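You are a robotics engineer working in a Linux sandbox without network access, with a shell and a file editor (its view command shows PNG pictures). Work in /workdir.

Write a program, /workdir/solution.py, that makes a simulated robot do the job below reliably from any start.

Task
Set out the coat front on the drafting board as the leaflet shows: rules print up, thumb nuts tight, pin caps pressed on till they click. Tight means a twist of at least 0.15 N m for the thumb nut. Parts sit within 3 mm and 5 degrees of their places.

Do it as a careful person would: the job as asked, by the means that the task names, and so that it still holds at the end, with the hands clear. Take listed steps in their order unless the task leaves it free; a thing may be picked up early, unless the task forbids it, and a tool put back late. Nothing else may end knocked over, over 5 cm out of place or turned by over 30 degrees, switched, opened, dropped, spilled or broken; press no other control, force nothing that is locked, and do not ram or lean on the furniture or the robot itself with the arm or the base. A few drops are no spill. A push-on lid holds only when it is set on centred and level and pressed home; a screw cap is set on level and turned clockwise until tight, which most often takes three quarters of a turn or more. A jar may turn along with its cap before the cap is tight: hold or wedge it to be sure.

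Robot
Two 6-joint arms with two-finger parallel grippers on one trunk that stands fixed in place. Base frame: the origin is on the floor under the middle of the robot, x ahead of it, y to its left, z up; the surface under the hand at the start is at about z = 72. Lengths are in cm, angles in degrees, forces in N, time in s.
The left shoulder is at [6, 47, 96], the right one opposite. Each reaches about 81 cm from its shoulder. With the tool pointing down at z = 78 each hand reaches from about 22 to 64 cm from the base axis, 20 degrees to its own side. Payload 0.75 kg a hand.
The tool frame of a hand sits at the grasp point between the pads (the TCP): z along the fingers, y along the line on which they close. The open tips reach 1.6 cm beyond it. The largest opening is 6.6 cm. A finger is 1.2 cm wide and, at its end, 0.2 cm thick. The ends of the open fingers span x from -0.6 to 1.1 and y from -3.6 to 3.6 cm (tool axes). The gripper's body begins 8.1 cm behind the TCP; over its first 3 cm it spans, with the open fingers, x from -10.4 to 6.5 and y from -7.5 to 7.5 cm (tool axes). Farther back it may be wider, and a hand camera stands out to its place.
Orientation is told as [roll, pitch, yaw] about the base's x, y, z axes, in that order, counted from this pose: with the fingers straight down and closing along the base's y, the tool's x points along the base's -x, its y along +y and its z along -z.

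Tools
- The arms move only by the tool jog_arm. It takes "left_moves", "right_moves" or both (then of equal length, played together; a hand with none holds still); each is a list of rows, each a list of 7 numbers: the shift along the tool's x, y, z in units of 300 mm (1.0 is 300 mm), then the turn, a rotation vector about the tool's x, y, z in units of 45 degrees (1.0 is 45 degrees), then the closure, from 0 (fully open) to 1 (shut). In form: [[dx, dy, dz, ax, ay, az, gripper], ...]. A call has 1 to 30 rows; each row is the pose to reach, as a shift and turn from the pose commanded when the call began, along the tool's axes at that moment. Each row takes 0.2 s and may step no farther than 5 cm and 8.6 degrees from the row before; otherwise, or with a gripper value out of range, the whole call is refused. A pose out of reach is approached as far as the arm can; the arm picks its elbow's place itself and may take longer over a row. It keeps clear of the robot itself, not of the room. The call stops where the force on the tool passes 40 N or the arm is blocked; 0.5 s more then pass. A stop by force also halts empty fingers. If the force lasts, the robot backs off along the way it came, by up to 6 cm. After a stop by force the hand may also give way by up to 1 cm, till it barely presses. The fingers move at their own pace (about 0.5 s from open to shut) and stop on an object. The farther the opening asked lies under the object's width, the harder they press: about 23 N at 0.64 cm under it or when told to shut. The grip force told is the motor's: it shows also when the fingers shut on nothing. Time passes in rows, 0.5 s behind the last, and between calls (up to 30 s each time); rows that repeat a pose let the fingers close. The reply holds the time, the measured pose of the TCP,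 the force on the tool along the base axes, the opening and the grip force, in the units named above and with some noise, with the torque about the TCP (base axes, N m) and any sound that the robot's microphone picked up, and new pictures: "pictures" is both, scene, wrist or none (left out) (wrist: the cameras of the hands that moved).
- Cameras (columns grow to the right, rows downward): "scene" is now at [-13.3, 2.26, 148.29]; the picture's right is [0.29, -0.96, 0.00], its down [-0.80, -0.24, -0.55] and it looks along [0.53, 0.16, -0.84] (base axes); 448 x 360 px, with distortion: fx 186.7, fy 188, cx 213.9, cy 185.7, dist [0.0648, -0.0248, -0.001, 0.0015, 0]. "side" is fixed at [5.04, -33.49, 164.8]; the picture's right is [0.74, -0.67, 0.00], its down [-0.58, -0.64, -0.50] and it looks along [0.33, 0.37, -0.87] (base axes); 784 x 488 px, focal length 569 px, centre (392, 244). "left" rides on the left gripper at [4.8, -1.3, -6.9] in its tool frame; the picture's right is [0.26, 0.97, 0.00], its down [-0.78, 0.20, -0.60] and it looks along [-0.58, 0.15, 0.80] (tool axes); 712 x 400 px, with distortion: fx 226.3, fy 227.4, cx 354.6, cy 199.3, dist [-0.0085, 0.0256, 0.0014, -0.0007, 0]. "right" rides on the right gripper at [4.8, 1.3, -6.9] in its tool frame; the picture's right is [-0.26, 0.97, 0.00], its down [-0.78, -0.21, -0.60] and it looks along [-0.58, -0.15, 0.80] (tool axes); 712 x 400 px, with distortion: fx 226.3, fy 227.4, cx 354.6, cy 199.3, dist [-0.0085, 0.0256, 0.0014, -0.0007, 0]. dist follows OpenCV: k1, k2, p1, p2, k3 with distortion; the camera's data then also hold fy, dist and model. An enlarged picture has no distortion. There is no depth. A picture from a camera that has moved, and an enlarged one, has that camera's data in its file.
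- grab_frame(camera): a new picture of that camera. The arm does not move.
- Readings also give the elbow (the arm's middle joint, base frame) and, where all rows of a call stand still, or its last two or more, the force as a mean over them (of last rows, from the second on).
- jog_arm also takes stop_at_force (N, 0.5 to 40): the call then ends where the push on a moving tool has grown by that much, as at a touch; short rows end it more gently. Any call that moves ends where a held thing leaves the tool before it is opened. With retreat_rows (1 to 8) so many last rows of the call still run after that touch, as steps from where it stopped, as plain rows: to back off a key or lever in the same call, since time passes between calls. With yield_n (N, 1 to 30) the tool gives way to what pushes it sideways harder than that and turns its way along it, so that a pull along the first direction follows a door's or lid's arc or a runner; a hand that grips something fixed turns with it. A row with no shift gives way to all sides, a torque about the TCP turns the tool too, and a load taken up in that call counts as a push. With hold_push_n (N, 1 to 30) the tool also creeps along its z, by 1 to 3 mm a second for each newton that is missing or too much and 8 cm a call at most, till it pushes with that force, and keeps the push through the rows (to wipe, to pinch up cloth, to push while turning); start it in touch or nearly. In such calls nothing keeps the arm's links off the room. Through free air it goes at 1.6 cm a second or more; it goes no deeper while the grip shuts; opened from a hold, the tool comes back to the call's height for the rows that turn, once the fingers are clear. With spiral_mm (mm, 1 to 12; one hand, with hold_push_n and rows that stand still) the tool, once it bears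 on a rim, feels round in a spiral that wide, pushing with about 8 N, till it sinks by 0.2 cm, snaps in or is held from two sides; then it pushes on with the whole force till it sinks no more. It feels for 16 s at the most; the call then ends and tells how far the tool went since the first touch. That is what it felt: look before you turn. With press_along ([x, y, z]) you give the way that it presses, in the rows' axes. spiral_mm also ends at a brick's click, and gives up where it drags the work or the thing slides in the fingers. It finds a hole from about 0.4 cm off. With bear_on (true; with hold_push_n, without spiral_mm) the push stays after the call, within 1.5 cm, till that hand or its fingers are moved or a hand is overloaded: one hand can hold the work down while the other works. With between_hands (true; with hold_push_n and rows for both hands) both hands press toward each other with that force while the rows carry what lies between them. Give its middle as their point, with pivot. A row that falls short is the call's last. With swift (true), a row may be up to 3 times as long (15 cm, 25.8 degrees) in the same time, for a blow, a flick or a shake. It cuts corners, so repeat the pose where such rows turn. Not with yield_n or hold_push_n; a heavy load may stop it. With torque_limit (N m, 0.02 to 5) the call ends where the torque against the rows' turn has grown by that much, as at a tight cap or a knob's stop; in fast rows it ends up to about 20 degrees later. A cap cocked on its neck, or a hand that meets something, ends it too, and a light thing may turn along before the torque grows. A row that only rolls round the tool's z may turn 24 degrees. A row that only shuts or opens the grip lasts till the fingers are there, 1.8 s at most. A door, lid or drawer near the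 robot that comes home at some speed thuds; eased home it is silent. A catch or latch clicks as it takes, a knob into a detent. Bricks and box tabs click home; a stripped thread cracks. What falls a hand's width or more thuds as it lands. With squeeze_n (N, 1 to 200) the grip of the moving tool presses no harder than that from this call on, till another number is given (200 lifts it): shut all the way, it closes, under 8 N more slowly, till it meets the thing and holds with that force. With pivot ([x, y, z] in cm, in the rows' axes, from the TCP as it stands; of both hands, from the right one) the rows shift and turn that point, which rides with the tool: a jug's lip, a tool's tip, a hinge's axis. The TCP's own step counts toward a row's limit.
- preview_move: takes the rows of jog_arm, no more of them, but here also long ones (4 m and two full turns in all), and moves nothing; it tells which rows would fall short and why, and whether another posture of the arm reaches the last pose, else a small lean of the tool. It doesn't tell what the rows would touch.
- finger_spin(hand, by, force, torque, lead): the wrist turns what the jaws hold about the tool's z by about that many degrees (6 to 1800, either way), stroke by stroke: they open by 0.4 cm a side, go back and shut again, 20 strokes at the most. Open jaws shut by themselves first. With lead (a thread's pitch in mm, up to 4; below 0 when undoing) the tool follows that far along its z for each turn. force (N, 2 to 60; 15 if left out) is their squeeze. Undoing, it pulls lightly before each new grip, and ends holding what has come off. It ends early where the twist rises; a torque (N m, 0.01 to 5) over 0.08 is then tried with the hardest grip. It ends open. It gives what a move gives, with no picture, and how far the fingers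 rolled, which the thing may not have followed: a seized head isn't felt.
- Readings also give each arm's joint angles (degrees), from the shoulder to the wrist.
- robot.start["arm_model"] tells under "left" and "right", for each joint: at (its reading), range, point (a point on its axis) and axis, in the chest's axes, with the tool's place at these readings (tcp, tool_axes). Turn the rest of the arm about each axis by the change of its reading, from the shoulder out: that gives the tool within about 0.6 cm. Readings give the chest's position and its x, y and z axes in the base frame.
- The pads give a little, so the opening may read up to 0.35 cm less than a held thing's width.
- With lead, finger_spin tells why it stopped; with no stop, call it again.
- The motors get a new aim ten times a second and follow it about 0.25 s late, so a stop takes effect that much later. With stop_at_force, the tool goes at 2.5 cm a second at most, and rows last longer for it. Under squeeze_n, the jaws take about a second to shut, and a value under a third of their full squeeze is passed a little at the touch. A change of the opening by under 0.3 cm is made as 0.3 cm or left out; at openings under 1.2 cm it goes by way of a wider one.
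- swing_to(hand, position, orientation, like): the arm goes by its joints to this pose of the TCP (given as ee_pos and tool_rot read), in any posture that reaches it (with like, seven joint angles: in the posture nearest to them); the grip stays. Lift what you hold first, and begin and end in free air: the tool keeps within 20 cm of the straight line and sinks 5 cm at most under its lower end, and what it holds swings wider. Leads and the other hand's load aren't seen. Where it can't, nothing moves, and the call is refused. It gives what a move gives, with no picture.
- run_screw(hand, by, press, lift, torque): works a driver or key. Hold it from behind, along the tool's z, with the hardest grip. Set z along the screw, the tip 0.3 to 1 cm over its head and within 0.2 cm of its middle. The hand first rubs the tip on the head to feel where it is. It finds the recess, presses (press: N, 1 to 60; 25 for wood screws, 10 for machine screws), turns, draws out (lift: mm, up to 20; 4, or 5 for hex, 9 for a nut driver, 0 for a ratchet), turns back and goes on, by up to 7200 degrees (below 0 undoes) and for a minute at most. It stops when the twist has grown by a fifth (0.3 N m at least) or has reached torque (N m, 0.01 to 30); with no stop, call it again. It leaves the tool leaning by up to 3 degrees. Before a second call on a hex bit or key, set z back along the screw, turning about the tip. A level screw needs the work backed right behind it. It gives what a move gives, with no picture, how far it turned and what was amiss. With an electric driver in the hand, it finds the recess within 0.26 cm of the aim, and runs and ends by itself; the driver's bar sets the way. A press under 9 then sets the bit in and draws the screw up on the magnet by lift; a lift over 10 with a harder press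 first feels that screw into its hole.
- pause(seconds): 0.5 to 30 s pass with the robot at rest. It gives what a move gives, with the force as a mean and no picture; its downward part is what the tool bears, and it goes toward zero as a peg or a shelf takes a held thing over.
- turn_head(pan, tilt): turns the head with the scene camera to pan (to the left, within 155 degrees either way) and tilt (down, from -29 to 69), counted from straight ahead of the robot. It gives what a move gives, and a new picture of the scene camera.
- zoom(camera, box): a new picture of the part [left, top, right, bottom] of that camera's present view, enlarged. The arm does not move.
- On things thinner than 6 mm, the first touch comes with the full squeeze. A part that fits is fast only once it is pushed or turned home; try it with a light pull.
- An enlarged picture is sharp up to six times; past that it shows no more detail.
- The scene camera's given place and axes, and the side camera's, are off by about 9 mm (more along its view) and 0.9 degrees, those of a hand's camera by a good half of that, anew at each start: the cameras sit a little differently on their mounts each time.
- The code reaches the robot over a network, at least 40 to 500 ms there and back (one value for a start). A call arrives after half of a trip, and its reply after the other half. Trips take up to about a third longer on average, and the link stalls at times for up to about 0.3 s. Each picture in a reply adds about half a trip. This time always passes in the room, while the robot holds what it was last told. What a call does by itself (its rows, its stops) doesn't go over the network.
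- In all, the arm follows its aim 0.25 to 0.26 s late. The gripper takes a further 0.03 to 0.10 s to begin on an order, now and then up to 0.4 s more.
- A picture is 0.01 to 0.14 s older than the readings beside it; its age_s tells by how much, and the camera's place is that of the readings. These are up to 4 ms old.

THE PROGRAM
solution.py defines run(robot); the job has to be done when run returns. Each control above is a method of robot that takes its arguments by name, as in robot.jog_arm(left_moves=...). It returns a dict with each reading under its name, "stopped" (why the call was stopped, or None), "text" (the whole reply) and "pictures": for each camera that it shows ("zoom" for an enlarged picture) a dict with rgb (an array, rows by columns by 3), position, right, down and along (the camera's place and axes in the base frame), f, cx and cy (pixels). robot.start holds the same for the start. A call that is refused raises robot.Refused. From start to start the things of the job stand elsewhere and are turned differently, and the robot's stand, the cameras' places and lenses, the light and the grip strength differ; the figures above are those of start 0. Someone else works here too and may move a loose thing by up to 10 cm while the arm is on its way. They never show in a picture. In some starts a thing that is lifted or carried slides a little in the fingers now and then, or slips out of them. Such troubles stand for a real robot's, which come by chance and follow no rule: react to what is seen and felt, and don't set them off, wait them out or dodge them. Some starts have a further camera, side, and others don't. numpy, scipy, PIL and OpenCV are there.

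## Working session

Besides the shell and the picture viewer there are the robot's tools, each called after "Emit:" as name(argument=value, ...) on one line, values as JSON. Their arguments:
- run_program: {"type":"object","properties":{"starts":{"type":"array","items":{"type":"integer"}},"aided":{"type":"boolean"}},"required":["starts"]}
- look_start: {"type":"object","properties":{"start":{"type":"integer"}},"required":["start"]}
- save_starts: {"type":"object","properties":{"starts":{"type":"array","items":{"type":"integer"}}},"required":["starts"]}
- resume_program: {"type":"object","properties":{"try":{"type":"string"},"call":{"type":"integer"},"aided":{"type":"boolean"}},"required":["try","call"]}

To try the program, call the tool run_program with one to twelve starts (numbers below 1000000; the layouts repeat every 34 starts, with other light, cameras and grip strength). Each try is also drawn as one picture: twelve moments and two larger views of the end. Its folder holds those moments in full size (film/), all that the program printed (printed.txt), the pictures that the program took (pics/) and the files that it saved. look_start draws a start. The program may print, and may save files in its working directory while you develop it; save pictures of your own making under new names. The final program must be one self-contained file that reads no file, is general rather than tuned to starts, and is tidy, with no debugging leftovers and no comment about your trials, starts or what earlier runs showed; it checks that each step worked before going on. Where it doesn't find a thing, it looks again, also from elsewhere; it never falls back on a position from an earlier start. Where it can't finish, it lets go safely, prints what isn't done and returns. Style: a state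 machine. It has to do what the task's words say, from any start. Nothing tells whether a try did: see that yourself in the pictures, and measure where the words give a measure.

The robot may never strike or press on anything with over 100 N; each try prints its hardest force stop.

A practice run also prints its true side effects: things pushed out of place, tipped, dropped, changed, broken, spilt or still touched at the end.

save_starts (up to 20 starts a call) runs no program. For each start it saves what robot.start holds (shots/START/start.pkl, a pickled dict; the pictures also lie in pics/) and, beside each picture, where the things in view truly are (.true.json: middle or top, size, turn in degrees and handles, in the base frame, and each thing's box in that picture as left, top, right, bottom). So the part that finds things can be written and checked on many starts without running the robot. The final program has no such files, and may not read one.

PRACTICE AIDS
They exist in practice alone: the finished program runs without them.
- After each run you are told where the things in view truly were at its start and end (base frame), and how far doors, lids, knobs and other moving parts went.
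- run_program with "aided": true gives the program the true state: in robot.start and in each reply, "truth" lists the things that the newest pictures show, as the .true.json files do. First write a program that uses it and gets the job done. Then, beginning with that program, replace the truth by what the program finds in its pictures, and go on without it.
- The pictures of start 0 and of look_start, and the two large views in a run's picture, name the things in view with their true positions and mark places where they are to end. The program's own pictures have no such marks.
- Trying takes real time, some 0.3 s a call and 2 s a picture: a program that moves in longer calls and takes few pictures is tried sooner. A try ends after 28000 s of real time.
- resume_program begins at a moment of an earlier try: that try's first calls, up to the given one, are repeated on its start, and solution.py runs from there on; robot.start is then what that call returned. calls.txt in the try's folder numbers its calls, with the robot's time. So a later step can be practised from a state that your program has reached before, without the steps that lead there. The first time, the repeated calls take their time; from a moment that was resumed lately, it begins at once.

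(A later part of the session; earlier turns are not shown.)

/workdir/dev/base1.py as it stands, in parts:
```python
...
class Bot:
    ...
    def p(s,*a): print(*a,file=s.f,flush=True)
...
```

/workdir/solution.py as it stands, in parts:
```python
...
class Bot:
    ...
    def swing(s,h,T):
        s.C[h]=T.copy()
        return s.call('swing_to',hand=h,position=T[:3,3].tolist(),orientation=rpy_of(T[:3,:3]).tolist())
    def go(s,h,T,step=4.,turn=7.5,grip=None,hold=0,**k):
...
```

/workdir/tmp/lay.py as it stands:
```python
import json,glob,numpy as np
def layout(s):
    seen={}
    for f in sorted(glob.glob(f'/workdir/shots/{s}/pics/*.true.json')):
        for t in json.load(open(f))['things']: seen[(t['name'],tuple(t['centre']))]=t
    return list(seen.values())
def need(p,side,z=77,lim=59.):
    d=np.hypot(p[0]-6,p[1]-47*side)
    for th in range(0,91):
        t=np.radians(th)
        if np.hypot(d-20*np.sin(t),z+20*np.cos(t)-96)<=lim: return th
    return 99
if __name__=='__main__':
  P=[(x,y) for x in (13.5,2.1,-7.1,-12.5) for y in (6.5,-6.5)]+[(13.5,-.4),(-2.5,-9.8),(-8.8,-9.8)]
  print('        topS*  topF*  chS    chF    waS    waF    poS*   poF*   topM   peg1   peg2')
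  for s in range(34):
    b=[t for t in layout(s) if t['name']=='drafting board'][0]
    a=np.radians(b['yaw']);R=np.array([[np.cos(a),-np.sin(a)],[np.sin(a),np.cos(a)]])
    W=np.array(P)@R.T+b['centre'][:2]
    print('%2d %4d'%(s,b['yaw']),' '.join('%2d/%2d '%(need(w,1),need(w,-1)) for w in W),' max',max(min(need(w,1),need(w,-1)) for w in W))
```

View /workdir/tmp/m1.png

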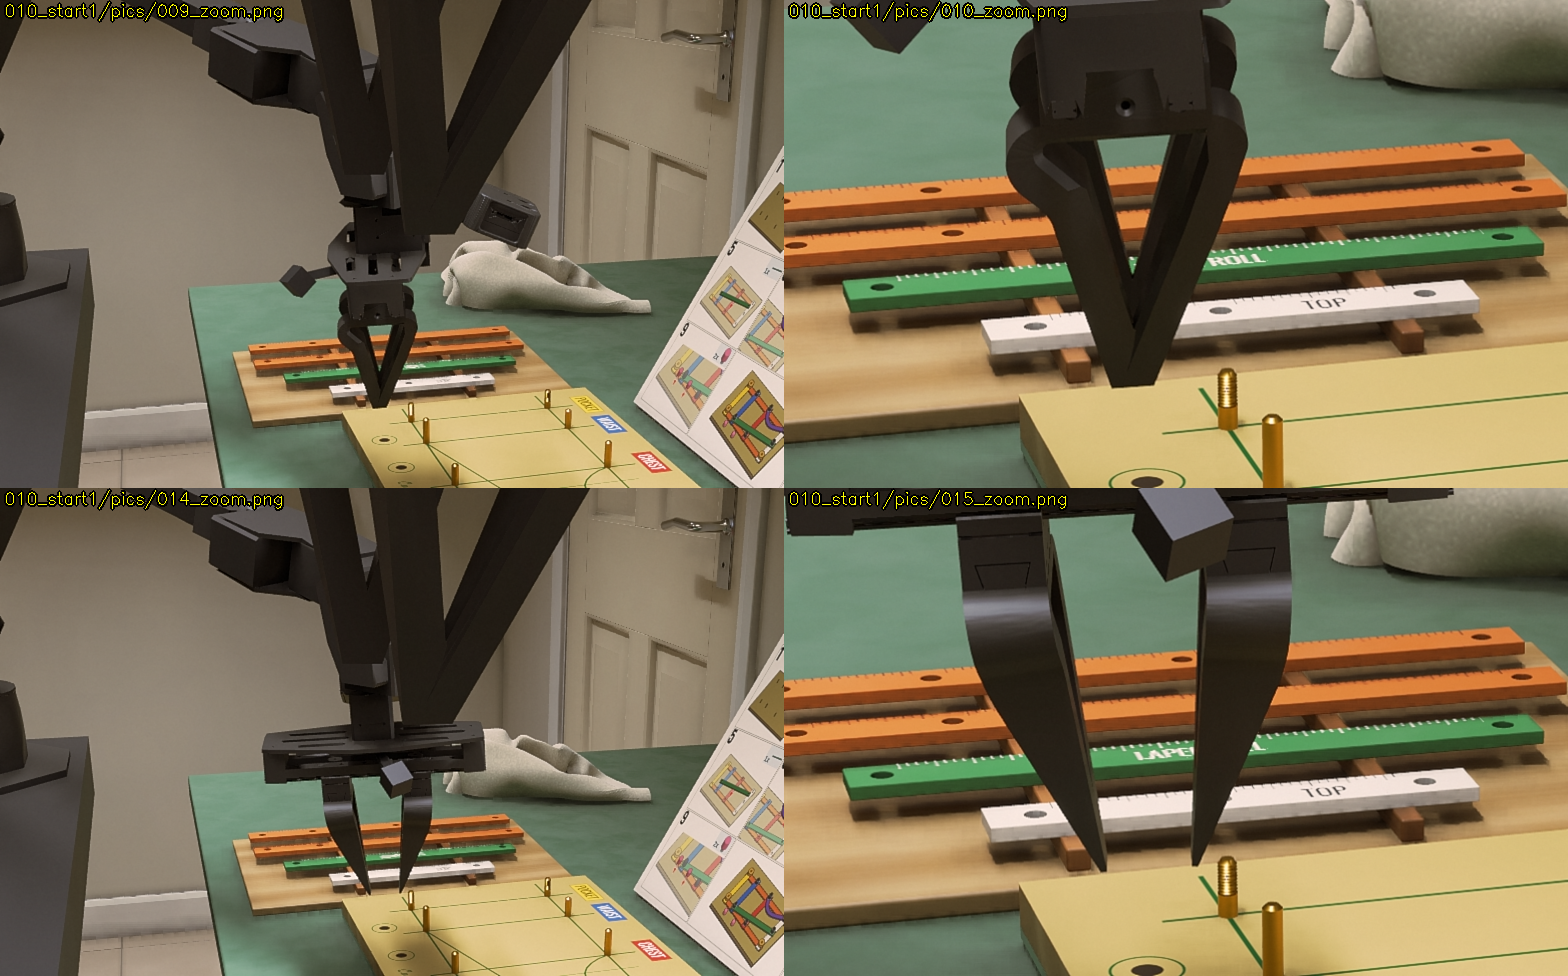

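```bash
mkdir -p /workdir/src; cd /workdir; cat > src/10_geometry.py <<'E'
import cv2
import numpy as np

cv2.setNumThreads(1)

# ----------------------------------------------------------------------------
# Rigid-body helpers (cm, radians; a twist is a shift and a turn in world axes)
# ----------------------------------------------------------------------------

DEG = np.pi / 180
UP = np.array([0.0, 0.0, 1.0])
DOWNWARD = np.diag([-1.0, 1.0, -1.0])


def pose(R=np.eye(3), p=(0, 0, 0)):
    T = np.eye(4)
    T[:3, :3], T[:3, 3] = R, p
    return T


def inv(T):
    return pose(T[:3, :3].T, -T[:3, :3].T @ T[:3, 3])


def apply(T, points):
    return np.asarray(points, float) @ T[:3, :3].T + T[:3, 3]


def turn(vector):
    return cv2.Rodrigues(np.array(vector, float))[0]


def rot(axis, angle):
    """Rotation about axis 0, 1 or 2, for one angle or an array of them."""
    R = np.zeros(np.shape(angle) + (3, 3))
    i, j = (axis + 1) % 3, (axis + 2) % 3
    R[..., axis, axis] = 1
    R[..., i, i] = R[..., j, j] = np.cos(angle)
    R[..., j, i] = np.sin(angle)
    R[..., i, j] = -np.sin(angle)
    return R


def rotvec(R):
    sine = np.array([R[2, 1] - R[1, 2], R[0, 2] - R[2, 0], R[1, 0] - R[0, 1]]) / 2
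    size, cosine = np.linalg.norm(sine), (np.trace(R) - 1) / 2
    if cosine < -0.9:
        return cv2.Rodrigues(np.ascontiguousarray(R))[0].ravel()
    return sine * np.arctan2(size, cosine) / max(size, 1e-12)


def nudged(T, twist):
    return pose(turn(twist[3:]) @ T[:3, :3], T[:3, 3] + twist[:3])


def twist_between(A, B):
    return np.r_[B[:3, 3] - A[:3, 3], rotvec(B[:3, :3] @ A[:3, :3].T)]


def shifted(T, shift):
    return pose(T[:3, :3], T[:3, 3] + shift)


def raised(T, height):
    return shifted(T, height * UP)


def flat(x, y, z, yaw=0.0):
    return pose(rot(2, yaw), (x, y, z))


def heading(vector):
    return np.arctan2(vector[1], vector[0])


def wrap(angle):
    return (angle + np.pi) % (2 * np.pi) - np.pi


def tool_down(yaw, tilt=0.0):
    """Fingers down, their tips swung out by tilt toward the heading yaw."""
    return rot(2, yaw) @ rot(1, -np.asarray(tilt)) @ DOWNWARD


def twists_about(centre, axes, point):
    """Twists at point (columns) for unit shifts along, and turns about, axes through centre."""
    J = np.zeros((6, 6))
    J[:3, :3] = J[3:, 3:] = axes
    J[:3, 3:] = np.cross(axes.T, point - centre).T
    return J


def stiffness(cm, degrees):
    """Information matrix of a pose that is known to within so many cm and degrees."""
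    return np.diag(np.r_[np.ones(3) * cm, np.ones(3) * degrees * DEG] ** -2.0)


# ----------------------------------------------------------------------------
# Arm kinematics. Joints: azimuth, shoulder, elbow, forearm roll, wrist, hand roll
# ----------------------------------------------------------------------------

UPPER_ARM = np.array([5.955, 0.0, 30.0])
FOREARM, HAND = 30.0, 19.97
FLANGE = np.array([[0.0, 0, 1], [0, 1, 0], [-1, 0, 0]])
TIP = 1.6


def forward(shoulder, q):
    """The tool's pose, and a point on and the direction of each joint's axis."""
    base = rot(2, q[0])
    upper = base @ rot(1, q[1])
    fore = upper @ rot(1, q[2] - np.pi / 2) @ rot(0, q[3])
    hand = fore @ rot(1, q[4]) @ rot(0, q[5])
    elbow = shoulder + upper @ UPPER_ARM
    wrist = elbow + FOREARM * fore[:, 0]
    points = np.array([shoulder, shoulder, elbow, wrist, wrist, wrist])
    axes = np.array([UP, base[:, 1], base[:, 1], fore[:, 0], fore[:, 1], hand[:, 0]])
    return pose(hand @ FLANGE, wrist + HAND * hand[:, 0]), points, axes


def inverse(shoulder, T, bend=1.0):
    """Elbow-up joint angles, and the wrist's distance from the shoulder, for one pose or many."""
    d = T[..., :3, 3] - HAND * T[..., :3, 2] - shoulder
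    span, upper = np.linalg.norm(d, axis=-1), np.linalg.norm(UPPER_ARM)
    offset = np.arctan2(UPPER_ARM[0], UPPER_ARM[2])
    fold = np.arccos(np.clip((span ** 2 - upper ** 2 - FOREARM ** 2) / (2 * upper * FOREARM), -1, 1))
    azimuth = np.arctan2(d[..., 1], d[..., 0])
    pitch = (np.arctan2(np.hypot(d[..., 0], d[..., 1]), d[..., 2]) - offset
             - np.arctan2(FOREARM * np.sin(fold), upper + FOREARM * np.cos(fold)))
    fore = rot(2, azimuth) @ rot(1, pitch + fold + offset - np.pi / 2)
    W = np.swapaxes(fore, -1, -2) @ T[..., :3, :3] @ FLANGE.T
    return np.stack([azimuth, pitch, fold + offset,
                     np.arctan2(bend * W[..., 1, 0], -bend * W[..., 2, 0]),
                     bend * np.arccos(np.clip(W[..., 0, 0], -1, 1)),
                     np.arctan2(bend * W[..., 0, 1], bend * W[..., 0, 2])], -1), span


# Sections of a finger: tool z, half its width, and its inner and outer face beyond half the opening.
FINGER = np.array([[-8.1, 2.8, 0.5, 2.7], [-4.5, 2.95, 0.45, 2.6], [-2.0, 1.95, 0.25, 1.7],
                   [0.0, 1.15, 0.1, 0.8], [TIP, 0.55, 0.0, 0.25]])


def finger_section(z):
    return [np.interp(z, FINGER[:, 0], FINGER[:, k]) for k in (1, 2, 3)]


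def grid(*axes):
    return np.stack(np.meshgrid(*axes, indexing='ij'), -1).reshape(-1, len(axes))


def gripper_points(opening):
    """Points on the outside of the gripper, in the tool frame."""
    fingers = []
    for z in (TIP, 1.0, 0.3, -0.5, -1.4, -2.4, -3.4, -4.5):
        half, inner, outer = finger_section(z)
        faces = opening / 2 + np.array([inner, outer])
        fingers.append(grid([-half, 0, half], np.r_[faces, -faces], [z]))
    return np.vstack(fingers + [grid([-3.3, 3.3], np.linspace(-7.5, 7.5, 11), [-8.1]),
                                grid([5.0, 6.6], [-2.5, -1, 1, 2.5], [-6.8, -8.4]),
                                grid([-10.8, -8], [-2.3, 0, 2.3], [-10, -14]),
                                grid([-3.5, 3.5], [-3.5, 3.5], [-12, -22])])
E
cat > src/20_view.py <<'E'


# ----------------------------------------------------------------------------
# Pictures, and fitting a model's edges to them
# ----------------------------------------------------------------------------

class View:
    """A picture with its camera's pose; for a hand camera also the hand's."""

    def __init__(self, picture):
        self.rgb = np.ascontiguousarray(picture['rgb'])
        self.focal = np.array([picture['f'], picture.get('fy', picture['f'])])
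        self.centre = np.array([picture['cx'], picture['cy']]) - 0.5
        self.dist = np.array(picture.get('dist', np.zeros(5)), float)
        u, _, vt = np.linalg.svd(np.array([picture[k] for k in ('right', 'down', 'along')], float).T)
        self.told = self.camera = pose(u @ vt, picture['position'])
        self.tool = self.opening = self.q = None
        self.log = np.log(self.rgb.astype(np.float32) + 12)

    def project(self, points):
        P = apply(inv(self.camera), points)
        depth = np.maximum(P[..., 2], 0.01)
        x, y, k = P[..., 0] / depth, P[..., 1] / depth, self.dist
        r = np.minimum(x * x + y * y, 4)
        gain = 1 + r * (k[0] + r * k[1])
        bend = (x * x + y * y) < 4
        return np.stack([x * gain + bend * (2 * k[2] * x * y + k[3] * (r + 2 * x * x)),
                         y * gain + bend * (k[2] * (r + 2 * y * y) + 2 * k[3] * x * y)], -1) * self.focal + self.centre

    def behind_fingers(self, points, margin):
        tool = inv(self.tool)
        start, eye = apply(tool, points), apply(tool, self.camera[:3, 3])
        depth = np.linspace(TIP, eye[2] + 0.3, 28)
        share = (depth - start[:, 2:]) / (eye[2] - start[:, 2:])
        x, y = (np.abs(start[:, k:k + 1] + share * (eye[k] - start[:, k:k + 1])) for k in (0, 1))
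        half, inner, outer = finger_section(depth)
        y = y - self.opening / 2
        return ((share > 0) & (x < half + margin) & (y > inner - margin) & (y < outer + margin)).any(1)

    def shows(self, points, margin=0.15):
        """Which points lie inside the picture, and not behind this hand's own fingers."""
        u = self.project(points)
        seen = ((u > 3) & (u < np.array(self.rgb.shape[1::-1]) - 4)).all(-1)
        if self.tool is not None and seen.any():
            seen[seen] = ~self.behind_fingers(np.asarray(points)[seen], margin)
        return seen

    def sample(self, image, pixels):
        pixels = np.clip(pixels, -9, 9999).astype(np.float32)
        return cv2.remap(image, pixels[..., 0], pixels[..., 1], cv2.INTER_LINEAR, borderMode=cv2.BORDER_REPLICATE)

    def plan(self, image, centre, half, scale):
        """The level square around centre seen from above (rows along x), and its points."""
        steps = np.arange(-round(half * scale), round(half * scale) + 1) / scale
        points = grid(steps, steps, [0]).reshape(len(steps), len(steps), 3) + centre
        return self.sample(image, self.project(points)), points


class Fit:
    """A pose fitted to a picture, with its information matrix and the share of edges that agree."""

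    def __init__(self, T, information=np.zeros((6, 6)), seen=0, agreeing=0):
        self.T, self.information, self.seen, self.agreeing = T, information, seen, agreeing
        self.share = agreeing / max(seen, 1)


def fit_edges(view, model, T, prior, reaches, anchor=None):
    """Moves the pose T until the model's edges lie on the picture's.

    The model gives edge points with their direction and outward normal, and scores the
    profiles across them. prior ties the pose to anchor; reaches are search widths in pixels.
    """
    anchor = T if anchor is None else anchor
    for reach in reaches:
        points, along, outward, kinds = model.edges(view, T)
        if len(points) < 6:
            return Fit(T)
        world = apply(T, points)
        pixels = view.project(world)
        slope = np.stack([view.project(world + 1e-3 * e) - pixels for e in np.eye(3)], -1) * 1e3
        tangent = np.einsum('nij,nj->ni', slope, along @ T[:3, :3].T)
        tangent /= np.linalg.norm(tangent, axis=1, keepdims=True) + 1e-9
        normal = tangent[:, ::-1] * [-1, 1]
        scale = np.einsum('ni,nij,nj->n', normal, slope, outward @ T[:3, :3].T)
        normal *= np.where(scale < 0, -1, 1)[:, None]
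        offsets = np.arange(-reach - 6, reach + 6.1, 0.5)
        line = pixels[:, None] + normal[:, None] * offsets[:, None]
        profiles = sum(view.sample(model.image(view), line + side * tangent[:, None]) for side in (-1, 0, 1)) / 3
        score, strength = model.score(profiles, np.arange(12, len(offsets) - 12), kinds, np.abs(scale))
        before, at, after = score[:, :-2], score[:, 1:-1], score[:, 2:]
        peaks = np.where((at >= before) & (at > after), strength[:, 1:-1], 0)
        places = offsets[13:-13] + 0.25 * np.clip((after - before) / np.maximum(2 * at - before - after, 1e-6), -1, 1)
        gradient = np.einsum('ni,nij->nj', normal, slope)
        spread, rows = max(0.3 * reach, 0.8), np.arange(len(points))
        for _ in range(4):
            world = apply(T, points)
            now = ((view.project(world) - pixels) * normal).sum(1)
            votes = peaks * np.exp(-0.5 * ((places - now[:, None]) / spread) ** 2)
            best = votes.argmax(1)
            miss, vote = places[rows, best] - now, votes[rows, best]
            weight = vote / (vote + 0.15) / (spread ** 2 + miss ** 2)
            J = np.c_[gradient, np.cross(world - T[:3, 3], gradient)]
            information = J.T @ (J * weight[:, None])
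            T = nudged(T, np.linalg.solve(information + prior, J.T @ (weight * miss) + prior @ twist_between(T, anchor)))
    view.marks = getattr(view, 'marks', []) + [(view.project(apply(T, points)), (vote > 0.1) & (np.abs(miss) < 1.1))]  #D
    return Fit(T, information, len(points), int(((vote > 0.1) & (np.abs(miss) < 1.1)).sum()))


def polyline(corners, step, closed=False):
    """Evenly spaced points along a plane polyline with their direction and right-hand normal."""
    corners = np.array(corners, float)
    pieces = []
    for a, b in zip(corners, np.roll(corners, -1, 0)[:None if closed else -1]):
        length = np.linalg.norm(b - a)
        count = max(1, round(length / step))
        d = (b - a) / length
        xy = a + (np.arange(count)[:, None] + 0.5) / count * (b - a)
        pieces.append(np.c_[xy, np.tile([0, d[0], d[1], 0, d[1], -d[0], 0], (count, 1))])
    return np.vstack(pieces)


def circle(centre, radius, count, start=0.0, sweep=2 * np.pi):
    angles = start + sweep * np.arange(count) / count
    return np.array(centre) + radius * np.c_[np.cos(angles), np.sin(angles)]


def rectangle(centre, length, width):
    return np.array(centre) + np.array([[1, 1], [-1, 1], [-1, -1], [1, -1]]) * [length / 2, width / 2]
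E
cat > src/30_board.py <<'E'


# ----------------------------------------------------------------------------
# The drafting board. Its frame: middle of the top face, x toward TOP, y toward the labels
# ----------------------------------------------------------------------------

TABLE_Z, BOARD_Z = 72.0, 74.0
BOARD_SIZE = (34.0, 24.0)
TOP, CHEST, WAIST, POCKET, SIDE, FRONT = 13.5, 2.1, -7.1, -12.5, 6.5, -6.5
PINS = {(TOP, SIDE): 2.3, (TOP, -0.4): 2.3, (TOP, FRONT): 1.8, (CHEST, SIDE): 2.3, (CHEST, FRONT): 1.8,
        (WAIST, SIDE): 1.8, (WAIST, FRONT): 2.3, (POCKET, SIDE): 1.8, (POCKET, FRONT): 1.8}
STUDS = [pin for pin in PINS if pin[0] in (TOP, POCKET) and pin[1] in (SIDE, FRONT)]
BUTTONHOLES = [(-2.5, -9.8), (-8.8, -9.8)]
PRINTED = ([[(x, -8.5), (x, 9.0)] for x in (TOP, CHEST, WAIST, POCKET)]
           + [[(-16.0, y), (15.5, y)] for y in (SIDE, FRONT)] + [[(WAIST, FRONT), (TOP, -0.4)]])
LABELS = [rectangle((x, 10.4), 4.4, 1.8) for x in (CHEST, WAIST)]


class Board:
    """The board's printed lines and outline as an edge model."""
    LINE, RIM, PATCH = range(3)

    def __init__(self):
        self.T = None
        self.covers = []
        groups = ([(polyline(line, 0.4), self.LINE) for line in PRINTED]
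                  + [(polyline(rectangle((0, 0), *BOARD_SIZE), 0.6, True), self.RIM)]
                  + [(polyline(label, 0.4, True), self.PATCH) for label in LABELS[1:]]
                  + [(polyline(circle(hole, 0.45, 10), 1, True), self.PATCH) for hole in BUTTONHOLES])
        samples = np.vstack([group for group, _ in groups])
        kinds = np.concatenate([np.full(len(group), kind) for group, kind in groups])
        free = np.linalg.norm(samples[:, None, :2] - np.array(list(PINS)), axis=2).min(1) > 0.9
        self.samples, self.kinds = samples[free], kinds[free]

    def image(self, view):
        return view.log[..., 0]

    def edges(self, view, T):
        points = self.samples[:, :3]
        keep = view.shows(apply(T, points), 0.3)
        if self.covers and keep.any():
            hidden = np.zeros(view.rgb.shape[:2], np.uint8)
            for shape, where in self.covers:
                shape.paint(hidden, view, where)
            u = view.project(apply(T, points[keep])).astype(int)
            keep[keep] = cv2.dilate(hidden, np.ones((9, 9)))[u[:, 1], u[:, 0]] == 0
        return points[keep], self.samples[keep, 3:6], self.samples[keep, 6:], self.kinds[keep]

    def score(self, profiles, at, kinds, scale):
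        rows = np.arange(len(profiles))[:, None]
        smooth, total = cv2.blur(profiles, (3, 1)), np.cumsum(profiles, 1)
        wide = np.clip(np.round(0.16 * scale + 3), 3, 10).astype(int)[:, None]
        core = np.maximum(wide // 2 - 1, 1)
        middle = (total[rows, at + core] - total[rows, at - core - 1]) / (2 * core + 1)
        left, right = smooth[rows, at - wide], smooth[rows, at + wide]
        line = (left + right) / 2 - middle - 0.3 * np.abs(left - right)
        level = np.exp(smooth)
        step = (level[:, at - 2] - level[:, at + 2]) / np.maximum(level[:, at - 6], level[:, at + 6])
        score = np.choose(kinds[:, None], [line, step, -step])
        return score, np.clip((score - 0.05) / 0.2, 0, 1)

    def guesses(self, view, centre, half):
        """Poses of the board in the square around centre, by matching its drawing; best first."""
        scale = 3
        plan, points = view.plan(cv2.GaussianBlur(self.image(view), (0, 0), 0.7), centre, half, scale)
        plan = np.clip(cv2.GaussianBlur(plan - cv2.medianBlur(plan, 5), (0, 0), 1), -0.1, 0.02)
        ink = self.samples[self.kinds == self.LINE, :2]
        found, size = [], 19 * scale
        for yaw in np.arange(0, 360, 3) * DEG:
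            drawing = np.zeros((2 * size + 1, 2 * size + 1), np.float32)
            spots = np.round(ink @ rot(2, yaw)[:2, :2].T * scale).astype(int) + size
            drawing[spots[:, 0], spots[:, 1]] = -1
            match = cv2.matchTemplate(plan, cv2.GaussianBlur(drawing, (0, 0), 1), cv2.TM_CCOEFF_NORMED)
            row, column = np.unravel_index(match.argmax(), match.shape)
            found.append((match.max(), flat(*points[row + size, column + size], yaw)))
        return [T for _, T in sorted(found, key=lambda entry: -entry[0])]
E
cat > src/40_arm.py <<'E'


# ----------------------------------------------------------------------------
# One arm: calibration against the board, and motion that allows for joint friction
# ----------------------------------------------------------------------------

FULL_OPENING = 6.6
WRIST_SPAN = 60.2


class Calibration:
    """Joint offsets, camera mount and base offset of one arm, from its pictures of the board."""
    SPREAD = np.r_[np.full(6, 2.5 * DEG), np.full(3, 0.5), np.full(3, 0.6 * DEG),
                   1.5, 1.5, 1.0, 0.4 * DEG, 0.4 * DEG, 2 * DEG]
    MISFIT = np.linalg.inv(stiffness(0.04, 0.1))

    def __init__(self, shoulder):
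        self.shoulder = shoulder
        self.x = np.zeros(18)
        self.sightings = []
        self.local = None

    def base(self):
        return nudged(flat(*self.shoulder), self.x[12:]) @ flat(*-self.shoulder)

    def modelled(self, q):
        return self.base() @ forward(self.shoulder, q + self.x[:6])[0]

    def leftover(self, T):
        """What the last picture showed beyond the model; it fades with the distance from there."""
        if self.local is None:
            return np.zeros(6)
        where, twist = self.local
        apart = twist_between(where, T)
        return twist * np.exp(-(apart[:3] @ apart[:3]) / 12 ** 2 - (apart[3:] @ apart[3:]) / 0.5 ** 2)

    def tool(self, q):
        T = self.modelled(q)
        return nudged(T, self.leftover(T))

    def joints(self, T, bend=1.0):
        """The joint readings at which the tool truly has the pose T."""
        plain = inv(self.base()) @ nudged(T, -self.leftover(T))
        return inverse(self.shoulder, plain, bend)[0] - self.x[:6]

    def camera(self, tool, mount):
        return tool @ mount @ nudged(np.eye(4), self.x[6:12])

    def compare(self, sighting, board):
        """How far a sighting puts the board off, the derivative of that, and its uncertainty."""
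        q, mount, seen, covariance = sighting
        base, origin = self.base(), board[:3, 3]
        tool, points, axes = forward(self.shoulder, q + self.x[:6])
        tool, points, axes = base @ tool, apply(base, points), axes @ base[:3, :3].T
        camera = self.camera(tool, mount)
        J = np.hstack([np.vstack([np.cross(axes, origin - points).T, axes.T]),
                       twists_about(camera[:3, 3], camera[:3, :3], origin),
                       twists_about(self.shoulder, np.eye(3), origin)])
        lever = twists_about(tool[:3, 3], np.eye(3), origin)
        weight = np.linalg.inv(covariance + lever @ self.MISFIT @ lever.T)
        return twist_between(camera @ seen, board), J, weight, lever

    def learn(self, view, fit, board):
        covariance = np.linalg.inv(fit.information + stiffness(20, 60))
        sighting = (view.q, view.mount, inv(view.camera) @ fit.T, covariance)
        self.sightings = self.sightings[:14] + self.sightings[14:][-40:] + [sighting]
        for _ in range(3 if len(self.sightings) < 14 else 1):
            A, b = np.diag(self.SPREAD ** -2), -self.x / self.SPREAD ** 2
            for each in self.sightings:
                miss, J, weight, _ = self.compare(each, board)
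                trust = 1 if len(self.sightings) < 4 else 1 / (1 + miss @ weight @ miss / 30)
                A += trust * J.T @ weight @ J
                b += trust * J.T @ weight @ miss
            self.x = self.x + np.linalg.solve(A, b)
        miss, _, weight, lever = self.compare(sighting, board)
        self.local = self.modelled(view.q), self.MISFIT @ lever.T @ weight @ miss


class Slack:
    """How far each joint's command must lead it: its sag under gravity, and friction against its motion."""

    def __init__(self):
        self.x = np.array([[0, 0, -1.3, 0.3], [0, -1.2, -1.3, 0.7], [0, -0.3, 0, 0.45],
                           [0, 0, 0, 0.15], [0, -0.3, 0, 0.15], [0, 0, 0, 0.25]])[:, [0, 1, 3]] * DEG
        self.P = np.tile(np.diag(np.array([0.05, 0.3, 0.15]) * DEG) ** 2, (6, 1, 1))

    def terms(self, shoulder, q, sense):
        tool, points, axes = forward(shoulder, q)
        masses = [(points[2], 1.0, 2), (points[3], 1.0, 3), ((points[3] + tool[:3, 3]) / 2, 1.6, 5)]
        load = sum(weight * (np.arange(6) < carried_by) * np.einsum('ij,ij->i', axes, np.cross(at - points, -UP))
                   for at, weight, carried_by in masses)
        return np.c_[np.ones(6), load / [1, 150, 60, 16, 16, 1], sense]

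    def lead(self, terms):
        return (self.x * terms).sum(1)

    def learn(self, terms, lead, joints):
        for j in np.flatnonzero(joints):
            self.P[j, 0, 0] += (0.05 * DEG) ** 2
            spread = self.P[j] @ terms[j]
            gain = spread / (terms[j] @ spread + (0.1 * DEG) ** 2)
            self.x[j] += gain * (lead[j] - self.x[j] @ terms[j])
            self.P[j] -= np.outer(gain, spread)

    def forget(self):
        self.x[:, 0] = 0
        self.P[:, 0, :] = self.P[:, :, 0] = 0
        self.P[:, 0, 0] = (self.x[:, 2] + 0.1 * DEG) ** 2


class Arm:
    """Moves one hand to true poses, and takes pictures with it."""

    def __init__(self, robot, name, board):
        self.robot, self.name, self.board = robot, name, board
        self.side = 1 if name == 'left' else -1
        self.shoulder = np.array([6.0, 47.0 * self.side, 96.0])
        self.calibration, self.slack = Calibration(self.shoulder), Slack()
        self.closure = 0.0
        self.read(robot.start)
        self.lose_command()

    def read(self, reply):
        self.reply = reply
        roll, pitch, yaw = np.array(reply[self.name + '_tool_rot']) * DEG
        self.told = pose(rot(2, yaw) @ rot(1, pitch) @ rot(0, roll) @ DOWNWARD, reply[self.name + '_ee_pos'])
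        q = np.array(reply[self.name + '_joint angles'])[[0, 1, 3, 4, 5, 6]] * DEG
        q[[0, 3, 5]] *= -self.side
        exact = inverse(self.shoulder, self.told, np.copysign(1, q[4]))[0]
        self.q = exact if np.abs(exact - q).max() < 0.6 * DEG else q
        self.opening = reply[self.name + '_opening']
        self.force = np.array(reply[self.name + '_contact_force'])

    def call(self, control, **arguments):
        self.read(getattr(self.robot, control)(**arguments))
        return self.reply

    def lose_command(self):
        """After the robot has set the command itself, it is estimated anew from the readings."""
        self.slack.forget()
        self.command = self.q + self.slack.lead(self.slack.terms(self.shoulder, self.q, np.zeros(6)))

    @property
    def tool(self):
        return self.calibration.tool(self.q)

    def set_opening(self, opening):
        self.closure = float(np.clip(1 - opening / FULL_OPENING, 0, 1))

    def play(self, commands, **options):
        """Sends joint commands as rows of jog_arm; False if the call was cut short."""
        while len(commands):
            start = inv(forward(self.shoulder, self.command)[0])
            steps = [start @ forward(self.shoulder, q)[0] for q in commands[:30]]
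            rows = [np.r_[T[:3, 3] / 30, rotvec(T[:3, :3]) / (45 * DEG), self.closure].tolist() for T in steps]
            reply = self.call('jog_arm', **{self.name + '_moves': rows}, **options)
            self.command, commands = commands[:30][-1], commands[30:]
            if reply['stopped'] or 'fell short' in reply['text'] or 'hold_push_n' in options:
                self.lose_command()
                return False
        return True

    def route(self, start, goal, pace):
        """Joint angles along a straight line of the TCP, one for each row, easing out at the end."""
        A, B = forward(self.shoulder, start)[0], forward(self.shoulder, goal)[0]
        way = twist_between(A, B)
        length = max(np.linalg.norm(way[:3]) / pace, np.linalg.norm(way[3:]) / (6.5 * DEG),
                     np.abs(goal - start)[[0, 3, 4, 5]].sum() / (7.5 * DEG))
        if length <= 0.35:
            return [goal]
        count = int(np.ceil(length + 1.2))
        steps = np.minimum(1, np.minimum(np.arange(count) * 0.5 + 0.6, np.arange(count)[::-1] * 0.5 + 0.25))
        path = []
        for share in np.cumsum(steps)[:-1] / steps.sum():
            between = start + share * (goal - start)
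            T = forward(self.shoulder, between)[0]
            T[:3, 3] = A[:3, 3] + share * way[:3]
            wrist = T[:3, 3] - HAND * T[:3, 2] - self.shoulder
            T[:3, 3] -= wrist * max(0, 1 - WRIST_SPAN / np.linalg.norm(wrist))
            q = inverse(self.shoulder, T, np.copysign(1, between[4]))[0]
            path.append(between + wrap(q - between))
        return path + [goal]

    def move(self, *goals, pace=4.0, touching=False, dwell=0, **options):
        """Goes through the true tool poses given; pace is in cm for each row."""
        path, before = [self.q], self.q
        for goal in goals:
            target = self.calibration.joints(goal)
            target[2] = max(target[2], 20 * DEG)
            path += self.route(path[-1], target, pace)
        lead, moved, commands = self.command - self.q, np.zeros(6, bool), []
        for previous, q in zip(path, path[1:]):
            moving = np.abs(q - previous) > 0.025 * DEG
            terms = self.slack.terms(self.shoulder, q, np.sign(q - previous))
            lead = np.where(moving, self.slack.lead(terms), lead)
            moved = moving
            commands.append(q + lead)
        whole = self.play(self.within_limits(commands) + commands[-1:] * dwell, **options)
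        if whole and not touching:
            self.slack.learn(terms, self.command - self.q, moved)
        trace_move(self, before, path[-1], terms, moved, whole and not touching)  #D
        return whole

    def within_limits(self, commands):
        """Splits steps that are too long for one row."""
        result = [self.command]
        for q in commands:
            start = result[-1]
            way = twist_between(forward(self.shoulder, start)[0], forward(self.shoulder, q)[0])
            count = int(max(np.linalg.norm(way[:3]) / 4.7, np.linalg.norm(way[3:]) / (8 * DEG))) + 1
            result += [start + (q - start) * (k + 1) / count for k in range(count)]
        return result[1:]

    def settle(self, goal, cm=0.08, degrees=0.6, tries=6):
        """Corrects the pose until the readings agree with the goal."""
        for _ in range(tries):
            miss = twist_between(self.tool, goal)
            if np.linalg.norm(miss[:3]) < cm and np.linalg.norm(miss[3:]) < degrees * DEG:
                return True
            self.move(goal, pace=1.0)
        return False

    def wait(self, rows=1, **options):
        return self.play([self.command] * rows, **options)

    def swing(self, T):
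        """Goes by the joints to a pose as the robot reads it; this also makes the command known."""
        R = T[:3, :3] @ DOWNWARD
        angles = np.array([np.arctan2(R[2, 1], R[2, 2]), -np.arcsin(R[2, 0]), np.arctan2(R[1, 0], R[0, 0])])
        q = inverse(self.shoulder, T)[0]
        like = np.insert(q * [-self.side, 1, 1, -self.side, 1, -self.side], 2, 0)
        self.call('swing_to', hand=self.name, position=T[:3, 3].tolist(),
                  orientation=(angles / DEG).tolist(), like=(like / DEG).tolist())
        self.command = q

    def place_view(self, view):
        view.tool = self.calibration.tool(view.q)
        view.camera = self.calibration.camera(view.tool, view.mount)

    def snapshot(self):
        """The hand camera's view, from the last reply if that has one."""
        if self.name not in self.reply.get('pictures', {}):
            self.wait(pictures='wrist')
        view = View(self.reply.pop('pictures')[self.name])
        view.q, view.opening = self.q, self.opening
        view.mount = inv(forward(self.shoulder, self.q)[0]) @ view.told
        self.place_view(view)
        return view

    def look(self):
        """A view whose camera pose is corrected by the board, if enough of that is in sight."""
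        view = self.snapshot()
        fit = fit_edges(view, self.board, self.board.T, stiffness(0.5, 1.0), (6, 3, 2))
        if fit.agreeing > 40 and fit.share > 0.55:
            self.calibration.learn(view, fit, self.board.T)
            self.place_view(view)
        view.board_fit = fit  #D
        return view
E
cat > src/debug.py <<'E'

import pickle, time, os, traceback
np.set_printoptions(precision=2, suppress=True, linewidth=200)
_OUT = open('out.txt', 'a') if not os.environ.get('OFFLINE') else None
_MOVES = []
_N = [0]
def log(*a):
    print(*a, file=_OUT, flush=True)
def tw(d): return np.r_[d[:3] * 10, d[3:] / DEG]
def trace_move(arm, before, goal, terms, moved, free):
    _MOVES.append((arm.name, before, goal, arm.q, arm.command, terms, moved, free, arm.reply['time'], arm.force, arm.slack.x.copy()))
def dump(name, obj):
    pickle.dump(obj, open(name, 'wb'))
def keep(view, tag, **extra):
    _N[0] += 1
    os.makedirs('v', exist_ok=True)
    d = {k: v for k, v in view.__dict__.items() if k in ('focal', 'centre', 'dist', 'told', 'camera', 'tool', 'opening', 'q', 'mount', 'marks')}
    d['png'] = cv2.imencode('.png', view.rgb[..., ::-1])[1]
    d.update(extra)
    dump('v/%04d_%s.pkl' % (_N[0], tag), d)
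    return _N[0]
def load(f):
    d = pickle.load(open(f, 'rb'))
    v = View.__new__(View)
    v.__dict__.update(d)
    v.rgb = np.ascontiguousarray(cv2.imdecode(d['png'], 1)[..., ::-1])
    v.log = np.log(v.rgb.astype(np.float32) + 12)
    return v
def drawn(v, z=1):
    im = cv2.resize(v.rgb[..., ::-1], None, fx=z, fy=z, interpolation=cv2.INTER_CUBIC)
    for u, ok in getattr(v, 'marks', []):
        for a, g in zip(u, ok):
            a = np.clip((a + .5) * z - .5, -50, 5000)
            cv2.circle(im, (int(round(a[0] * 16)), int(round(a[1] * 16))), 14, (255, 255, 0) if g else (0, 0, 255), -1, cv2.LINE_AA, 4)
    return im
E
cat > build.py <<'E'
import sys,glob,re
# build.py [experiment.py | --final]: joins src/NN_*.py into solution.py
text=''.join(open(f).read() for f in sorted(glob.glob('/workdir/src/[0-9]*.py')))
arg=sys.argv[1] if len(sys.argv)>1 else ''
if arg=='--final':
    text=''.join(l for l in text.splitlines(True) if not l.rstrip().endswith('#D'))
else:
    text+=open('/workdir/src/debug.py').read()
    open('/workdir/dev/lib.py','w').write(text)
    if arg: text+='\n'+open(arg).read()
open('/workdir/solution.py','w').write(text)
compile(text,'solution.py','exec')
print(len(text.splitlines()),'lines')
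E
python3 build.py; OFFLINE=1 python3 - <<'E'
import sys; sys.path[:0]=['dev','tmp']
from lib import *
from lay import layout
import pickle,time
# kinematics check on both arms
for s in (0,3):
    st=pickle.load(open(f'shots/{s}/start.pkl','rb'))
    class R: start=st
    for n in ('left','right'):
        a=Arm(R,n,None);print(a.q/DEG,st[n+'_joint angles'],tw(twist_between(forward(a.shoulder,a.q)[0],a.told)))
q=np.array([.3,.5,1.4,.7,.9,-2.])
print(inverse(a.shoulder,forward(a.shoulder,q)[0])[0]-q)
# finger mask check
v=View(st['pictures']['left']);a=Arm(R,'left',None);v.tool=a.told;v.opening=a.opening
E
```

```text
658 lines
[-56.05  37.83  40.9    0.01 102.71 -55.74] [56.1, 37.8, 0.0, 41.0, 0.0, 102.7, 55.7] [ 0. -0.  0. -0. -0. -0.]
[29.49  5.58 95.35 -0.03 80.24 29.29] [29.5, 5.6, 0.0, 95.4, 0.0, 80.3, 29.2] [ 0.  0.  0. -0.  0.  0.]
[-51.65  16.07  79.27  -0.07  85.86 -51.63] [51.7, 16.0, 0.0, 79.3, 0.1, 85.9, 51.6] [ 0. -0.  0. -0. -0.  0.]
[40.69  8.65 91.75 -0.09 80.73 40.6 ] [40.7, 8.6, 0.0, 91.8, 0.0, 80.8, 40.5] [-0.  0.  0. -0.  0.  0.]
[ 0. -0.  0.  0. -0.  0.]
```

```bash
cd /workdir; cat > src/45_setup.py <<'E'


def comfortable(q, span, longest=59.5):
    """Whether postures keep away from the joints' ends and from the singular ones."""
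    return ((span < longest) & (np.abs(q[..., 0]) < 150 * DEG) & (q[..., 1] > -70 * DEG) & (q[..., 1] < 68.5 * DEG)
            & (q[..., 2] < 160 * DEG) & (np.abs(q[..., 3]) < 120 * DEG) & (q[..., 4] > 14 * DEG)
            & (q[..., 4] < 120 * DEG) & (np.abs(q[..., 5]) < 168 * DEG))


def poses(R, p):
    T = np.zeros(np.broadcast_shapes(R.shape[:-2], p.shape[:-1]) + (4, 4))
    T[..., :3, :3], T[..., :3, 3], T[..., 3, 3] = R, p, 1
    return T


def carry(T, points):
    """The points under each of many poses."""
    return points @ np.swapaxes(T[..., :3, :3], -1, -2) + T[..., None, :3, 3]


def find_board(robot, board):
    """Finds the board with the head camera; the world frame is then tied to this pose."""
    for pan, tilt in ((10, 52), (-20, 50), (35, 50), (5, 38)):
        wide = View(robot.turn_head(pan=pan, tilt=tilt)['pictures']['scene'])
        size = np.array(wide.rgb.shape[1::-1])
        for y in (14, -14, 42):
            centre = np.array([46.0, y, BOARD_Z])
            corner = np.clip(wide.project(centre) - size / 5, 0, size * 0.6)
            box = np.r_[corner, corner + size * 0.4].astype(int).tolist()
            view = View(robot.zoom(camera='scene', box=box)['pictures']['zoom'])
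            for guess in board.guesses(view, centre, 42)[:4]:
                fit = fit_edges(view, board, guess, stiffness(1, 1), (8, 4, 2))
                keep(view, 'scene'); log('board', fit.seen, fit.agreeing, fit.T[:3, 3], heading(fit.T[:2, 0]) / DEG)  #D
                if fit.agreeing > 230 and fit.share > 0.55:
                    board.T = flat(*fit.T[:2, 3], BOARD_Z, heading(fit.T[:2, 0]))
                    return True
    return False


def viewpoints(arm, mount, count):
    """Widely differing, safe tool poses from which the hand camera sees the board."""
    random, board, n = np.random.default_rng(0), arm.board.T, 6000
    ys = sorted([board[1, 3] - 6 * arm.side, 46 * arm.side if arm.side > 0 else -30])
    places = random.uniform([26, ys[0], 82], [board[0, 3] + 4, ys[1], 102], (n, 3))
    angles = random.uniform([-180, -20, -20], [180, 45, 20], (n, 3)) * DEG
    T = poses(tool_down(angles[:, 0], angles[:, 1]) @ rot(0, angles[:, 2]), places)
    q, span = inverse(arm.shoulder, T)
    good = comfortable(q, span, 57.5) & (np.abs(q[:, 3]) < 60 * DEG) & (q[:, 4] > 25 * DEG)
    T, q = T[good], q[good]
    body = carry(T, gripper_points(FULL_OPENING)[::2])
    rear = (board[:2, :2] @ rectangle((0, 0), *BOARD_SIZE).T)[0].max() + board[0, 3]
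    good = ((body[..., 2] > 81) & (body[..., 0] < rear - 2) & ((body[..., 0] > 23) | (body[..., 2] > 90))).all(1)
    marks = apply(board, grid(np.linspace(-15, 15, 5), np.linspace(-10, 10, 4), [0]))
    cameras = T @ mount
    seen = np.einsum('nji,nmj->nmi', cameras[:, :3, :3], marks - cameras[:, None, :3, 3])
    x, y = (seen[..., k] / np.maximum(seen[..., 2], 0.01) for k in (0, 1))
    in_sight = ((np.abs(x) < 1.25) & (y > -0.83) & ((y < -0.1) | ((np.abs(x) < 0.35) & (y < 0.6)))).mean(1)
    sight_line = cameras[:, :3, 3] - board[:3, 3]
    distance = np.linalg.norm(sight_line, axis=1)
    good &= (in_sight > 0.65) & (sight_line[:, 2] > 0.55 * distance) & (distance < 46)
    T, q = T[good], q[good] * [2, 2, 1.5, 1, 1, 0.6]
    chosen = [np.argmin((distance - 30 * in_sight)[good])]
    while len(chosen) < min(count, len(T)):
        chosen.append(np.linalg.norm(q[:, None] - q[chosen], axis=2).min(1).argmax())
    tour = chosen[:1]
    while len(tour) < len(chosen):
        tour.append(min(set(chosen) - set(tour), key=lambda k: np.abs(q[k] - q[tour[-1]]).max()))
    return T[tour]


def calibrate(arm):
    """Shows the board to the hand camera from many postures; False if too few views fit."""
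    random = np.random.default_rng(0)
    for T in viewpoints(arm, arm.snapshot().mount, 14):
        arm.move(T, pictures='wrist')
        view = arm.snapshot()
        doubt = 1 / (1 + len(arm.calibration.sightings))
        for attempt in range(25):
            jolt = np.zeros(6) if attempt == 0 else random.normal(size=6) * [2, 2, 1, 0.03, 0.03, 0.05] * doubt ** 0.5
            reaches = (28, 14, 7, 3, 2) if doubt > 0.2 or attempt else (10, 5, 3, 2)
            fit = fit_edges(view, arm.board, nudged(arm.board.T, jolt), stiffness(1, 2), reaches)
            if fit.agreeing > 120 and fit.share > 0.7:
                arm.calibration.learn(view, fit, arm.board.T)
                break
        view.marks = view.marks[-1:]; n = keep(view, 'cal_' + arm.name); log(n, arm.name, 'cal', attempt, fit.seen, fit.agreeing, tw(twist_between(arm.board.T, fit.T)), arm.q / DEG, arm.reply['time'])  #D
    log(arm.name, 'x', arm.calibration.x[:6] / DEG, tw(arm.calibration.x[6:12]), tw(arm.calibration.x[12:]), '\n', arm.slack.x.T / DEG)  #D
    return len(arm.calibration.sightings) >= 7
E
cat > dev/x_survey.py <<'E'
def run(robot):
    board = Board()
    arms = {n: Arm(robot, n, board) for n in ('left', 'right')}
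    L, R = arms['left'], arms['right']
    park = {a.name: pose(tool_down(0), (30, 50 * a.side, 100)) for a in arms.values()}
    for a in arms.values(): a.swing(park[a.name])
    assert find_board(robot, board)
    truth = robot.grab_frame(camera='scene').get('truth')
    for a in (R, L):
        a.read(robot.pause(seconds=.5))
        calibrate(a)
        bx = board.T[0, 3]
        if a is R:
            spots = [(32, -15, 92, 0, 0), (46, -15, 92, 0, 0), (34, -8, 80, 0, 0), (40, -20, 79, 0, 0), (48, -14, 80, 0, 15), (48, -24, 82, 0, 0), (33, -22, 82, 170, 0), (42, -12, 78.5, 40, 30)]
        else:
            spots = [(34, 46, 94, 0, 0), (46, 46, 94, 0, 0), (44, 44, 80, 0, 0), (44, 52, 80, 0, 0), (bx, 16, 80, -30, 10), (bx - 3, 20, 80, -60, 30)]
        for x, y, z, yaw, tilt in spots:
            G = pose(tool_down(yaw * DEG, tilt * DEG), (x, y, z))
            a.move(G, pictures='wrist')
            e0 = tw(twist_between(G, a.tool))
            v = a.look()
            n = keep(v, 'survey_' + a.name, truth=a.reply.get('truth'), board=board.T)
            log(n, 'land', e0, 'fit', v.board_fit.seen, v.board_fit.agreeing, tw(twist_between(board.T, v.board_fit.T)), a.reply['time'])
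        if a is L:
            rng = np.random.default_rng(0)
            for k in range(12):
                G2 = nudged(G, rng.normal(size=6) * [.3, .3, .3, .01, .01, .01])
                for j in range(3):
                    a.move(G2, pace=1.0); log('  small', k, tw(twist_between(G2, a.tool)))
        a.move(raised(a.tool, 8), park[a.name])
    dump('moves.pkl', _MOVES); dump('cal.pkl', (board.T, truth, {n: a.calibration.__dict__ for n, a in arms.items()}))
E
python3 build.py dev/x_survey.py
```

```text
777 lines
```

Emit:
run_program(starts=[0,7], aided=true)

```text
start 0: the program ran to its end; ended at 259 s after 94 calls; force stops 0; side effects: none; picture: runs/012_start0/film.png
truly, at the start (base frame, cm): drafting board middle [42.4, 11.6, 74.2], turned 85.0 degrees; long drafting rule middle [44.5, 51.7, 73.8], turned -2.0 degrees; long drafting rule middle [44.2, 46.5, 73.8], turned -2.0 degrees; top line rule middle [43.8, 36.1, 73.8], turned -2.0 degrees; chest line rule middle [51.0, -16.0, 73.8], turned 0.0 degrees; waist line rule middle [51.0, -11.0, 73.8], turned 0.0 degrees; pocket line rule middle [51.0, -21.0, 73.8], turned 0.0 degrees; lapel rule middle [44.0, 41.3, 73.8], turned -2.0 degrees; armhole template middle [51.6, -28.1, 73.8], turned 0.0 degrees; button peg middle [30.1, -31.7, 74.3], turned 168.0 degrees; button peg middle [27.5, -17.6, 73.5], turned 36.0 degrees; thumb nut middle [39.5, -11.5, 73.5], turned 90.0 degrees; thumb nut middle [39.5, -17.5, 73.5], turned 90.0 degrees; thumb nut middle [39.5, -23.5, 73.5], turned 90.0 degrees; thumb nut middle [40.9, -28.7, 73.5], turned -175.0 degrees; pin cap middle [34.8, -10.9, 73.6], turned 90.0 degrees
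truly, at the end (base frame, cm): drafting board middle [42.4, 11.6, 74.2], turned 85.0 degrees; long drafting rule middle [44.5, 51.7, 73.8], turned -2.0 degrees; long drafting rule middle [44.2, 46.5, 73.8], turned -2.0 degrees; top line rule middle [43.8, 36.1, 73.8], turned -2.0 degrees; chest line rule middle [51.0, -16.0, 73.8], turned 0.0 degrees; waist line rule middle [51.0, -11.0, 73.8], turned 0.0 degrees; pocket line rule middle [51.0, -21.0, 73.8], turned 0.0 degrees; lapel rule middle [44.0, 41.3, 73.8], turned -2.0 degrees; armhole template middle [51.6, -28.1, 73.8], turned 0.0 degrees; button peg middle [30.1, -31.7, 74.3], turned 168.0 degrees; button peg middle [27.5, -17.6, 73.5], turned 36.0 degrees; thumb nut middle [39.5, -11.5, 73.5], turned 90.0 degrees; thumb nut middle [39.5, -17.5, 73.5], turned 90.0 degrees; thumb nut middle [39.5, -23.5, 73.5], turned 90.0 degrees; thumb nut middle [40.9, -28.7, 73.5], turned -175.0 degrees; pin cap middle [34.8, -10.9, 73.6], turned 90.0 degrees

start 7: the program ran to its end; ended at 262 s after 94 calls; force stops 0; side effects: none; picture: runs/012_start7/film.png
truly, at the start (base frame, cm): drafting board middle [40.6, 21.6, 74.2], turned -90.0 degrees; long drafting rule middle [42.6, 59.8, 73.8], turned 2.0 degrees; long drafting rule middle [42.7, 54.7, 73.8], turned 2.0 degrees; top line rule middle [43.0, 44.3, 73.8], turned 2.0 degrees; chest line rule middle [51.0, -6.0, 73.8], turned 0.0 degrees; waist line rule middle [51.0, -1.0, 73.8], turned 0.0 degrees; pocket line rule middle [51.0, -11.0, 73.8], turned 0.0 degrees; lapel rule middle [42.9, 49.5, 73.8], turned 2.0 degrees; armhole template middle [51.6, -18.1, 73.8], turned 0.0 degrees; button peg middle [28.4, -23.4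, 73.5], turned -121.0 degrees; button peg middle [27.3, -19.6, 73.5], turned 5.0 degrees; thumb nut middle [39.5, -1.5, 73.5], turned 90.0 degrees; thumb nut middle [38.7, -6.3, 73.5], turned -152.0 degrees; thumb nut middle [39.5, -13.5, 73.5], turned 90.0 degrees; thumb nut middle [40.1, -21.2, 73.5], turned -126.0 degrees; pin cap middle [34.8, -0.9, 73.6], turned 90.0 degrees
truly, at the end (base frame, cm): drafting board middle [40.6, 21.6, 74.2], turned -90.0 degrees; long drafting rule middle [42.6, 59.8, 73.8], turned 2.0 degrees; long drafting rule middle [42.7, 54.7, 73.8], turned 2.0 degrees; top line rule middle [43.0, 44.3, 73.8], turned 2.0 degrees; chest line rule middle [51.0, -6.0, 73.8], turned 0.0 degrees; waist line rule middle [51.0, -1.0, 73.8], turned 0.0 degrees; pocket line rule middle [51.0, -11.0, 73.8], turned 0.0 degrees; lapel rule middle [42.9, 49.5, 73.8], turned 2.0 degrees; armhole template middle [51.6, -18.1, 73.8], turned 0.0 degrees; button peg middle [28.4, -23.4, 73.5], turned -121.0 degrees; button peg middle [27.3, -19.6, 73.5], turned 5.0 degrees; thumb nut middle [39.5, -1.5, 73.5], turned 90.0 degrees; thumb nut middle [38.7, -6.3, 73.5], turned -152.0 degrees; thumb nut middle [39.5, -13.5, 73.5], turned 90.0 degrees; thumb nut middle [40.1, -21.2, 73.5], turned -126.0 degrees; pin cap middle [34.8, -0.9, 73.6], turned 90.0 degrees
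```

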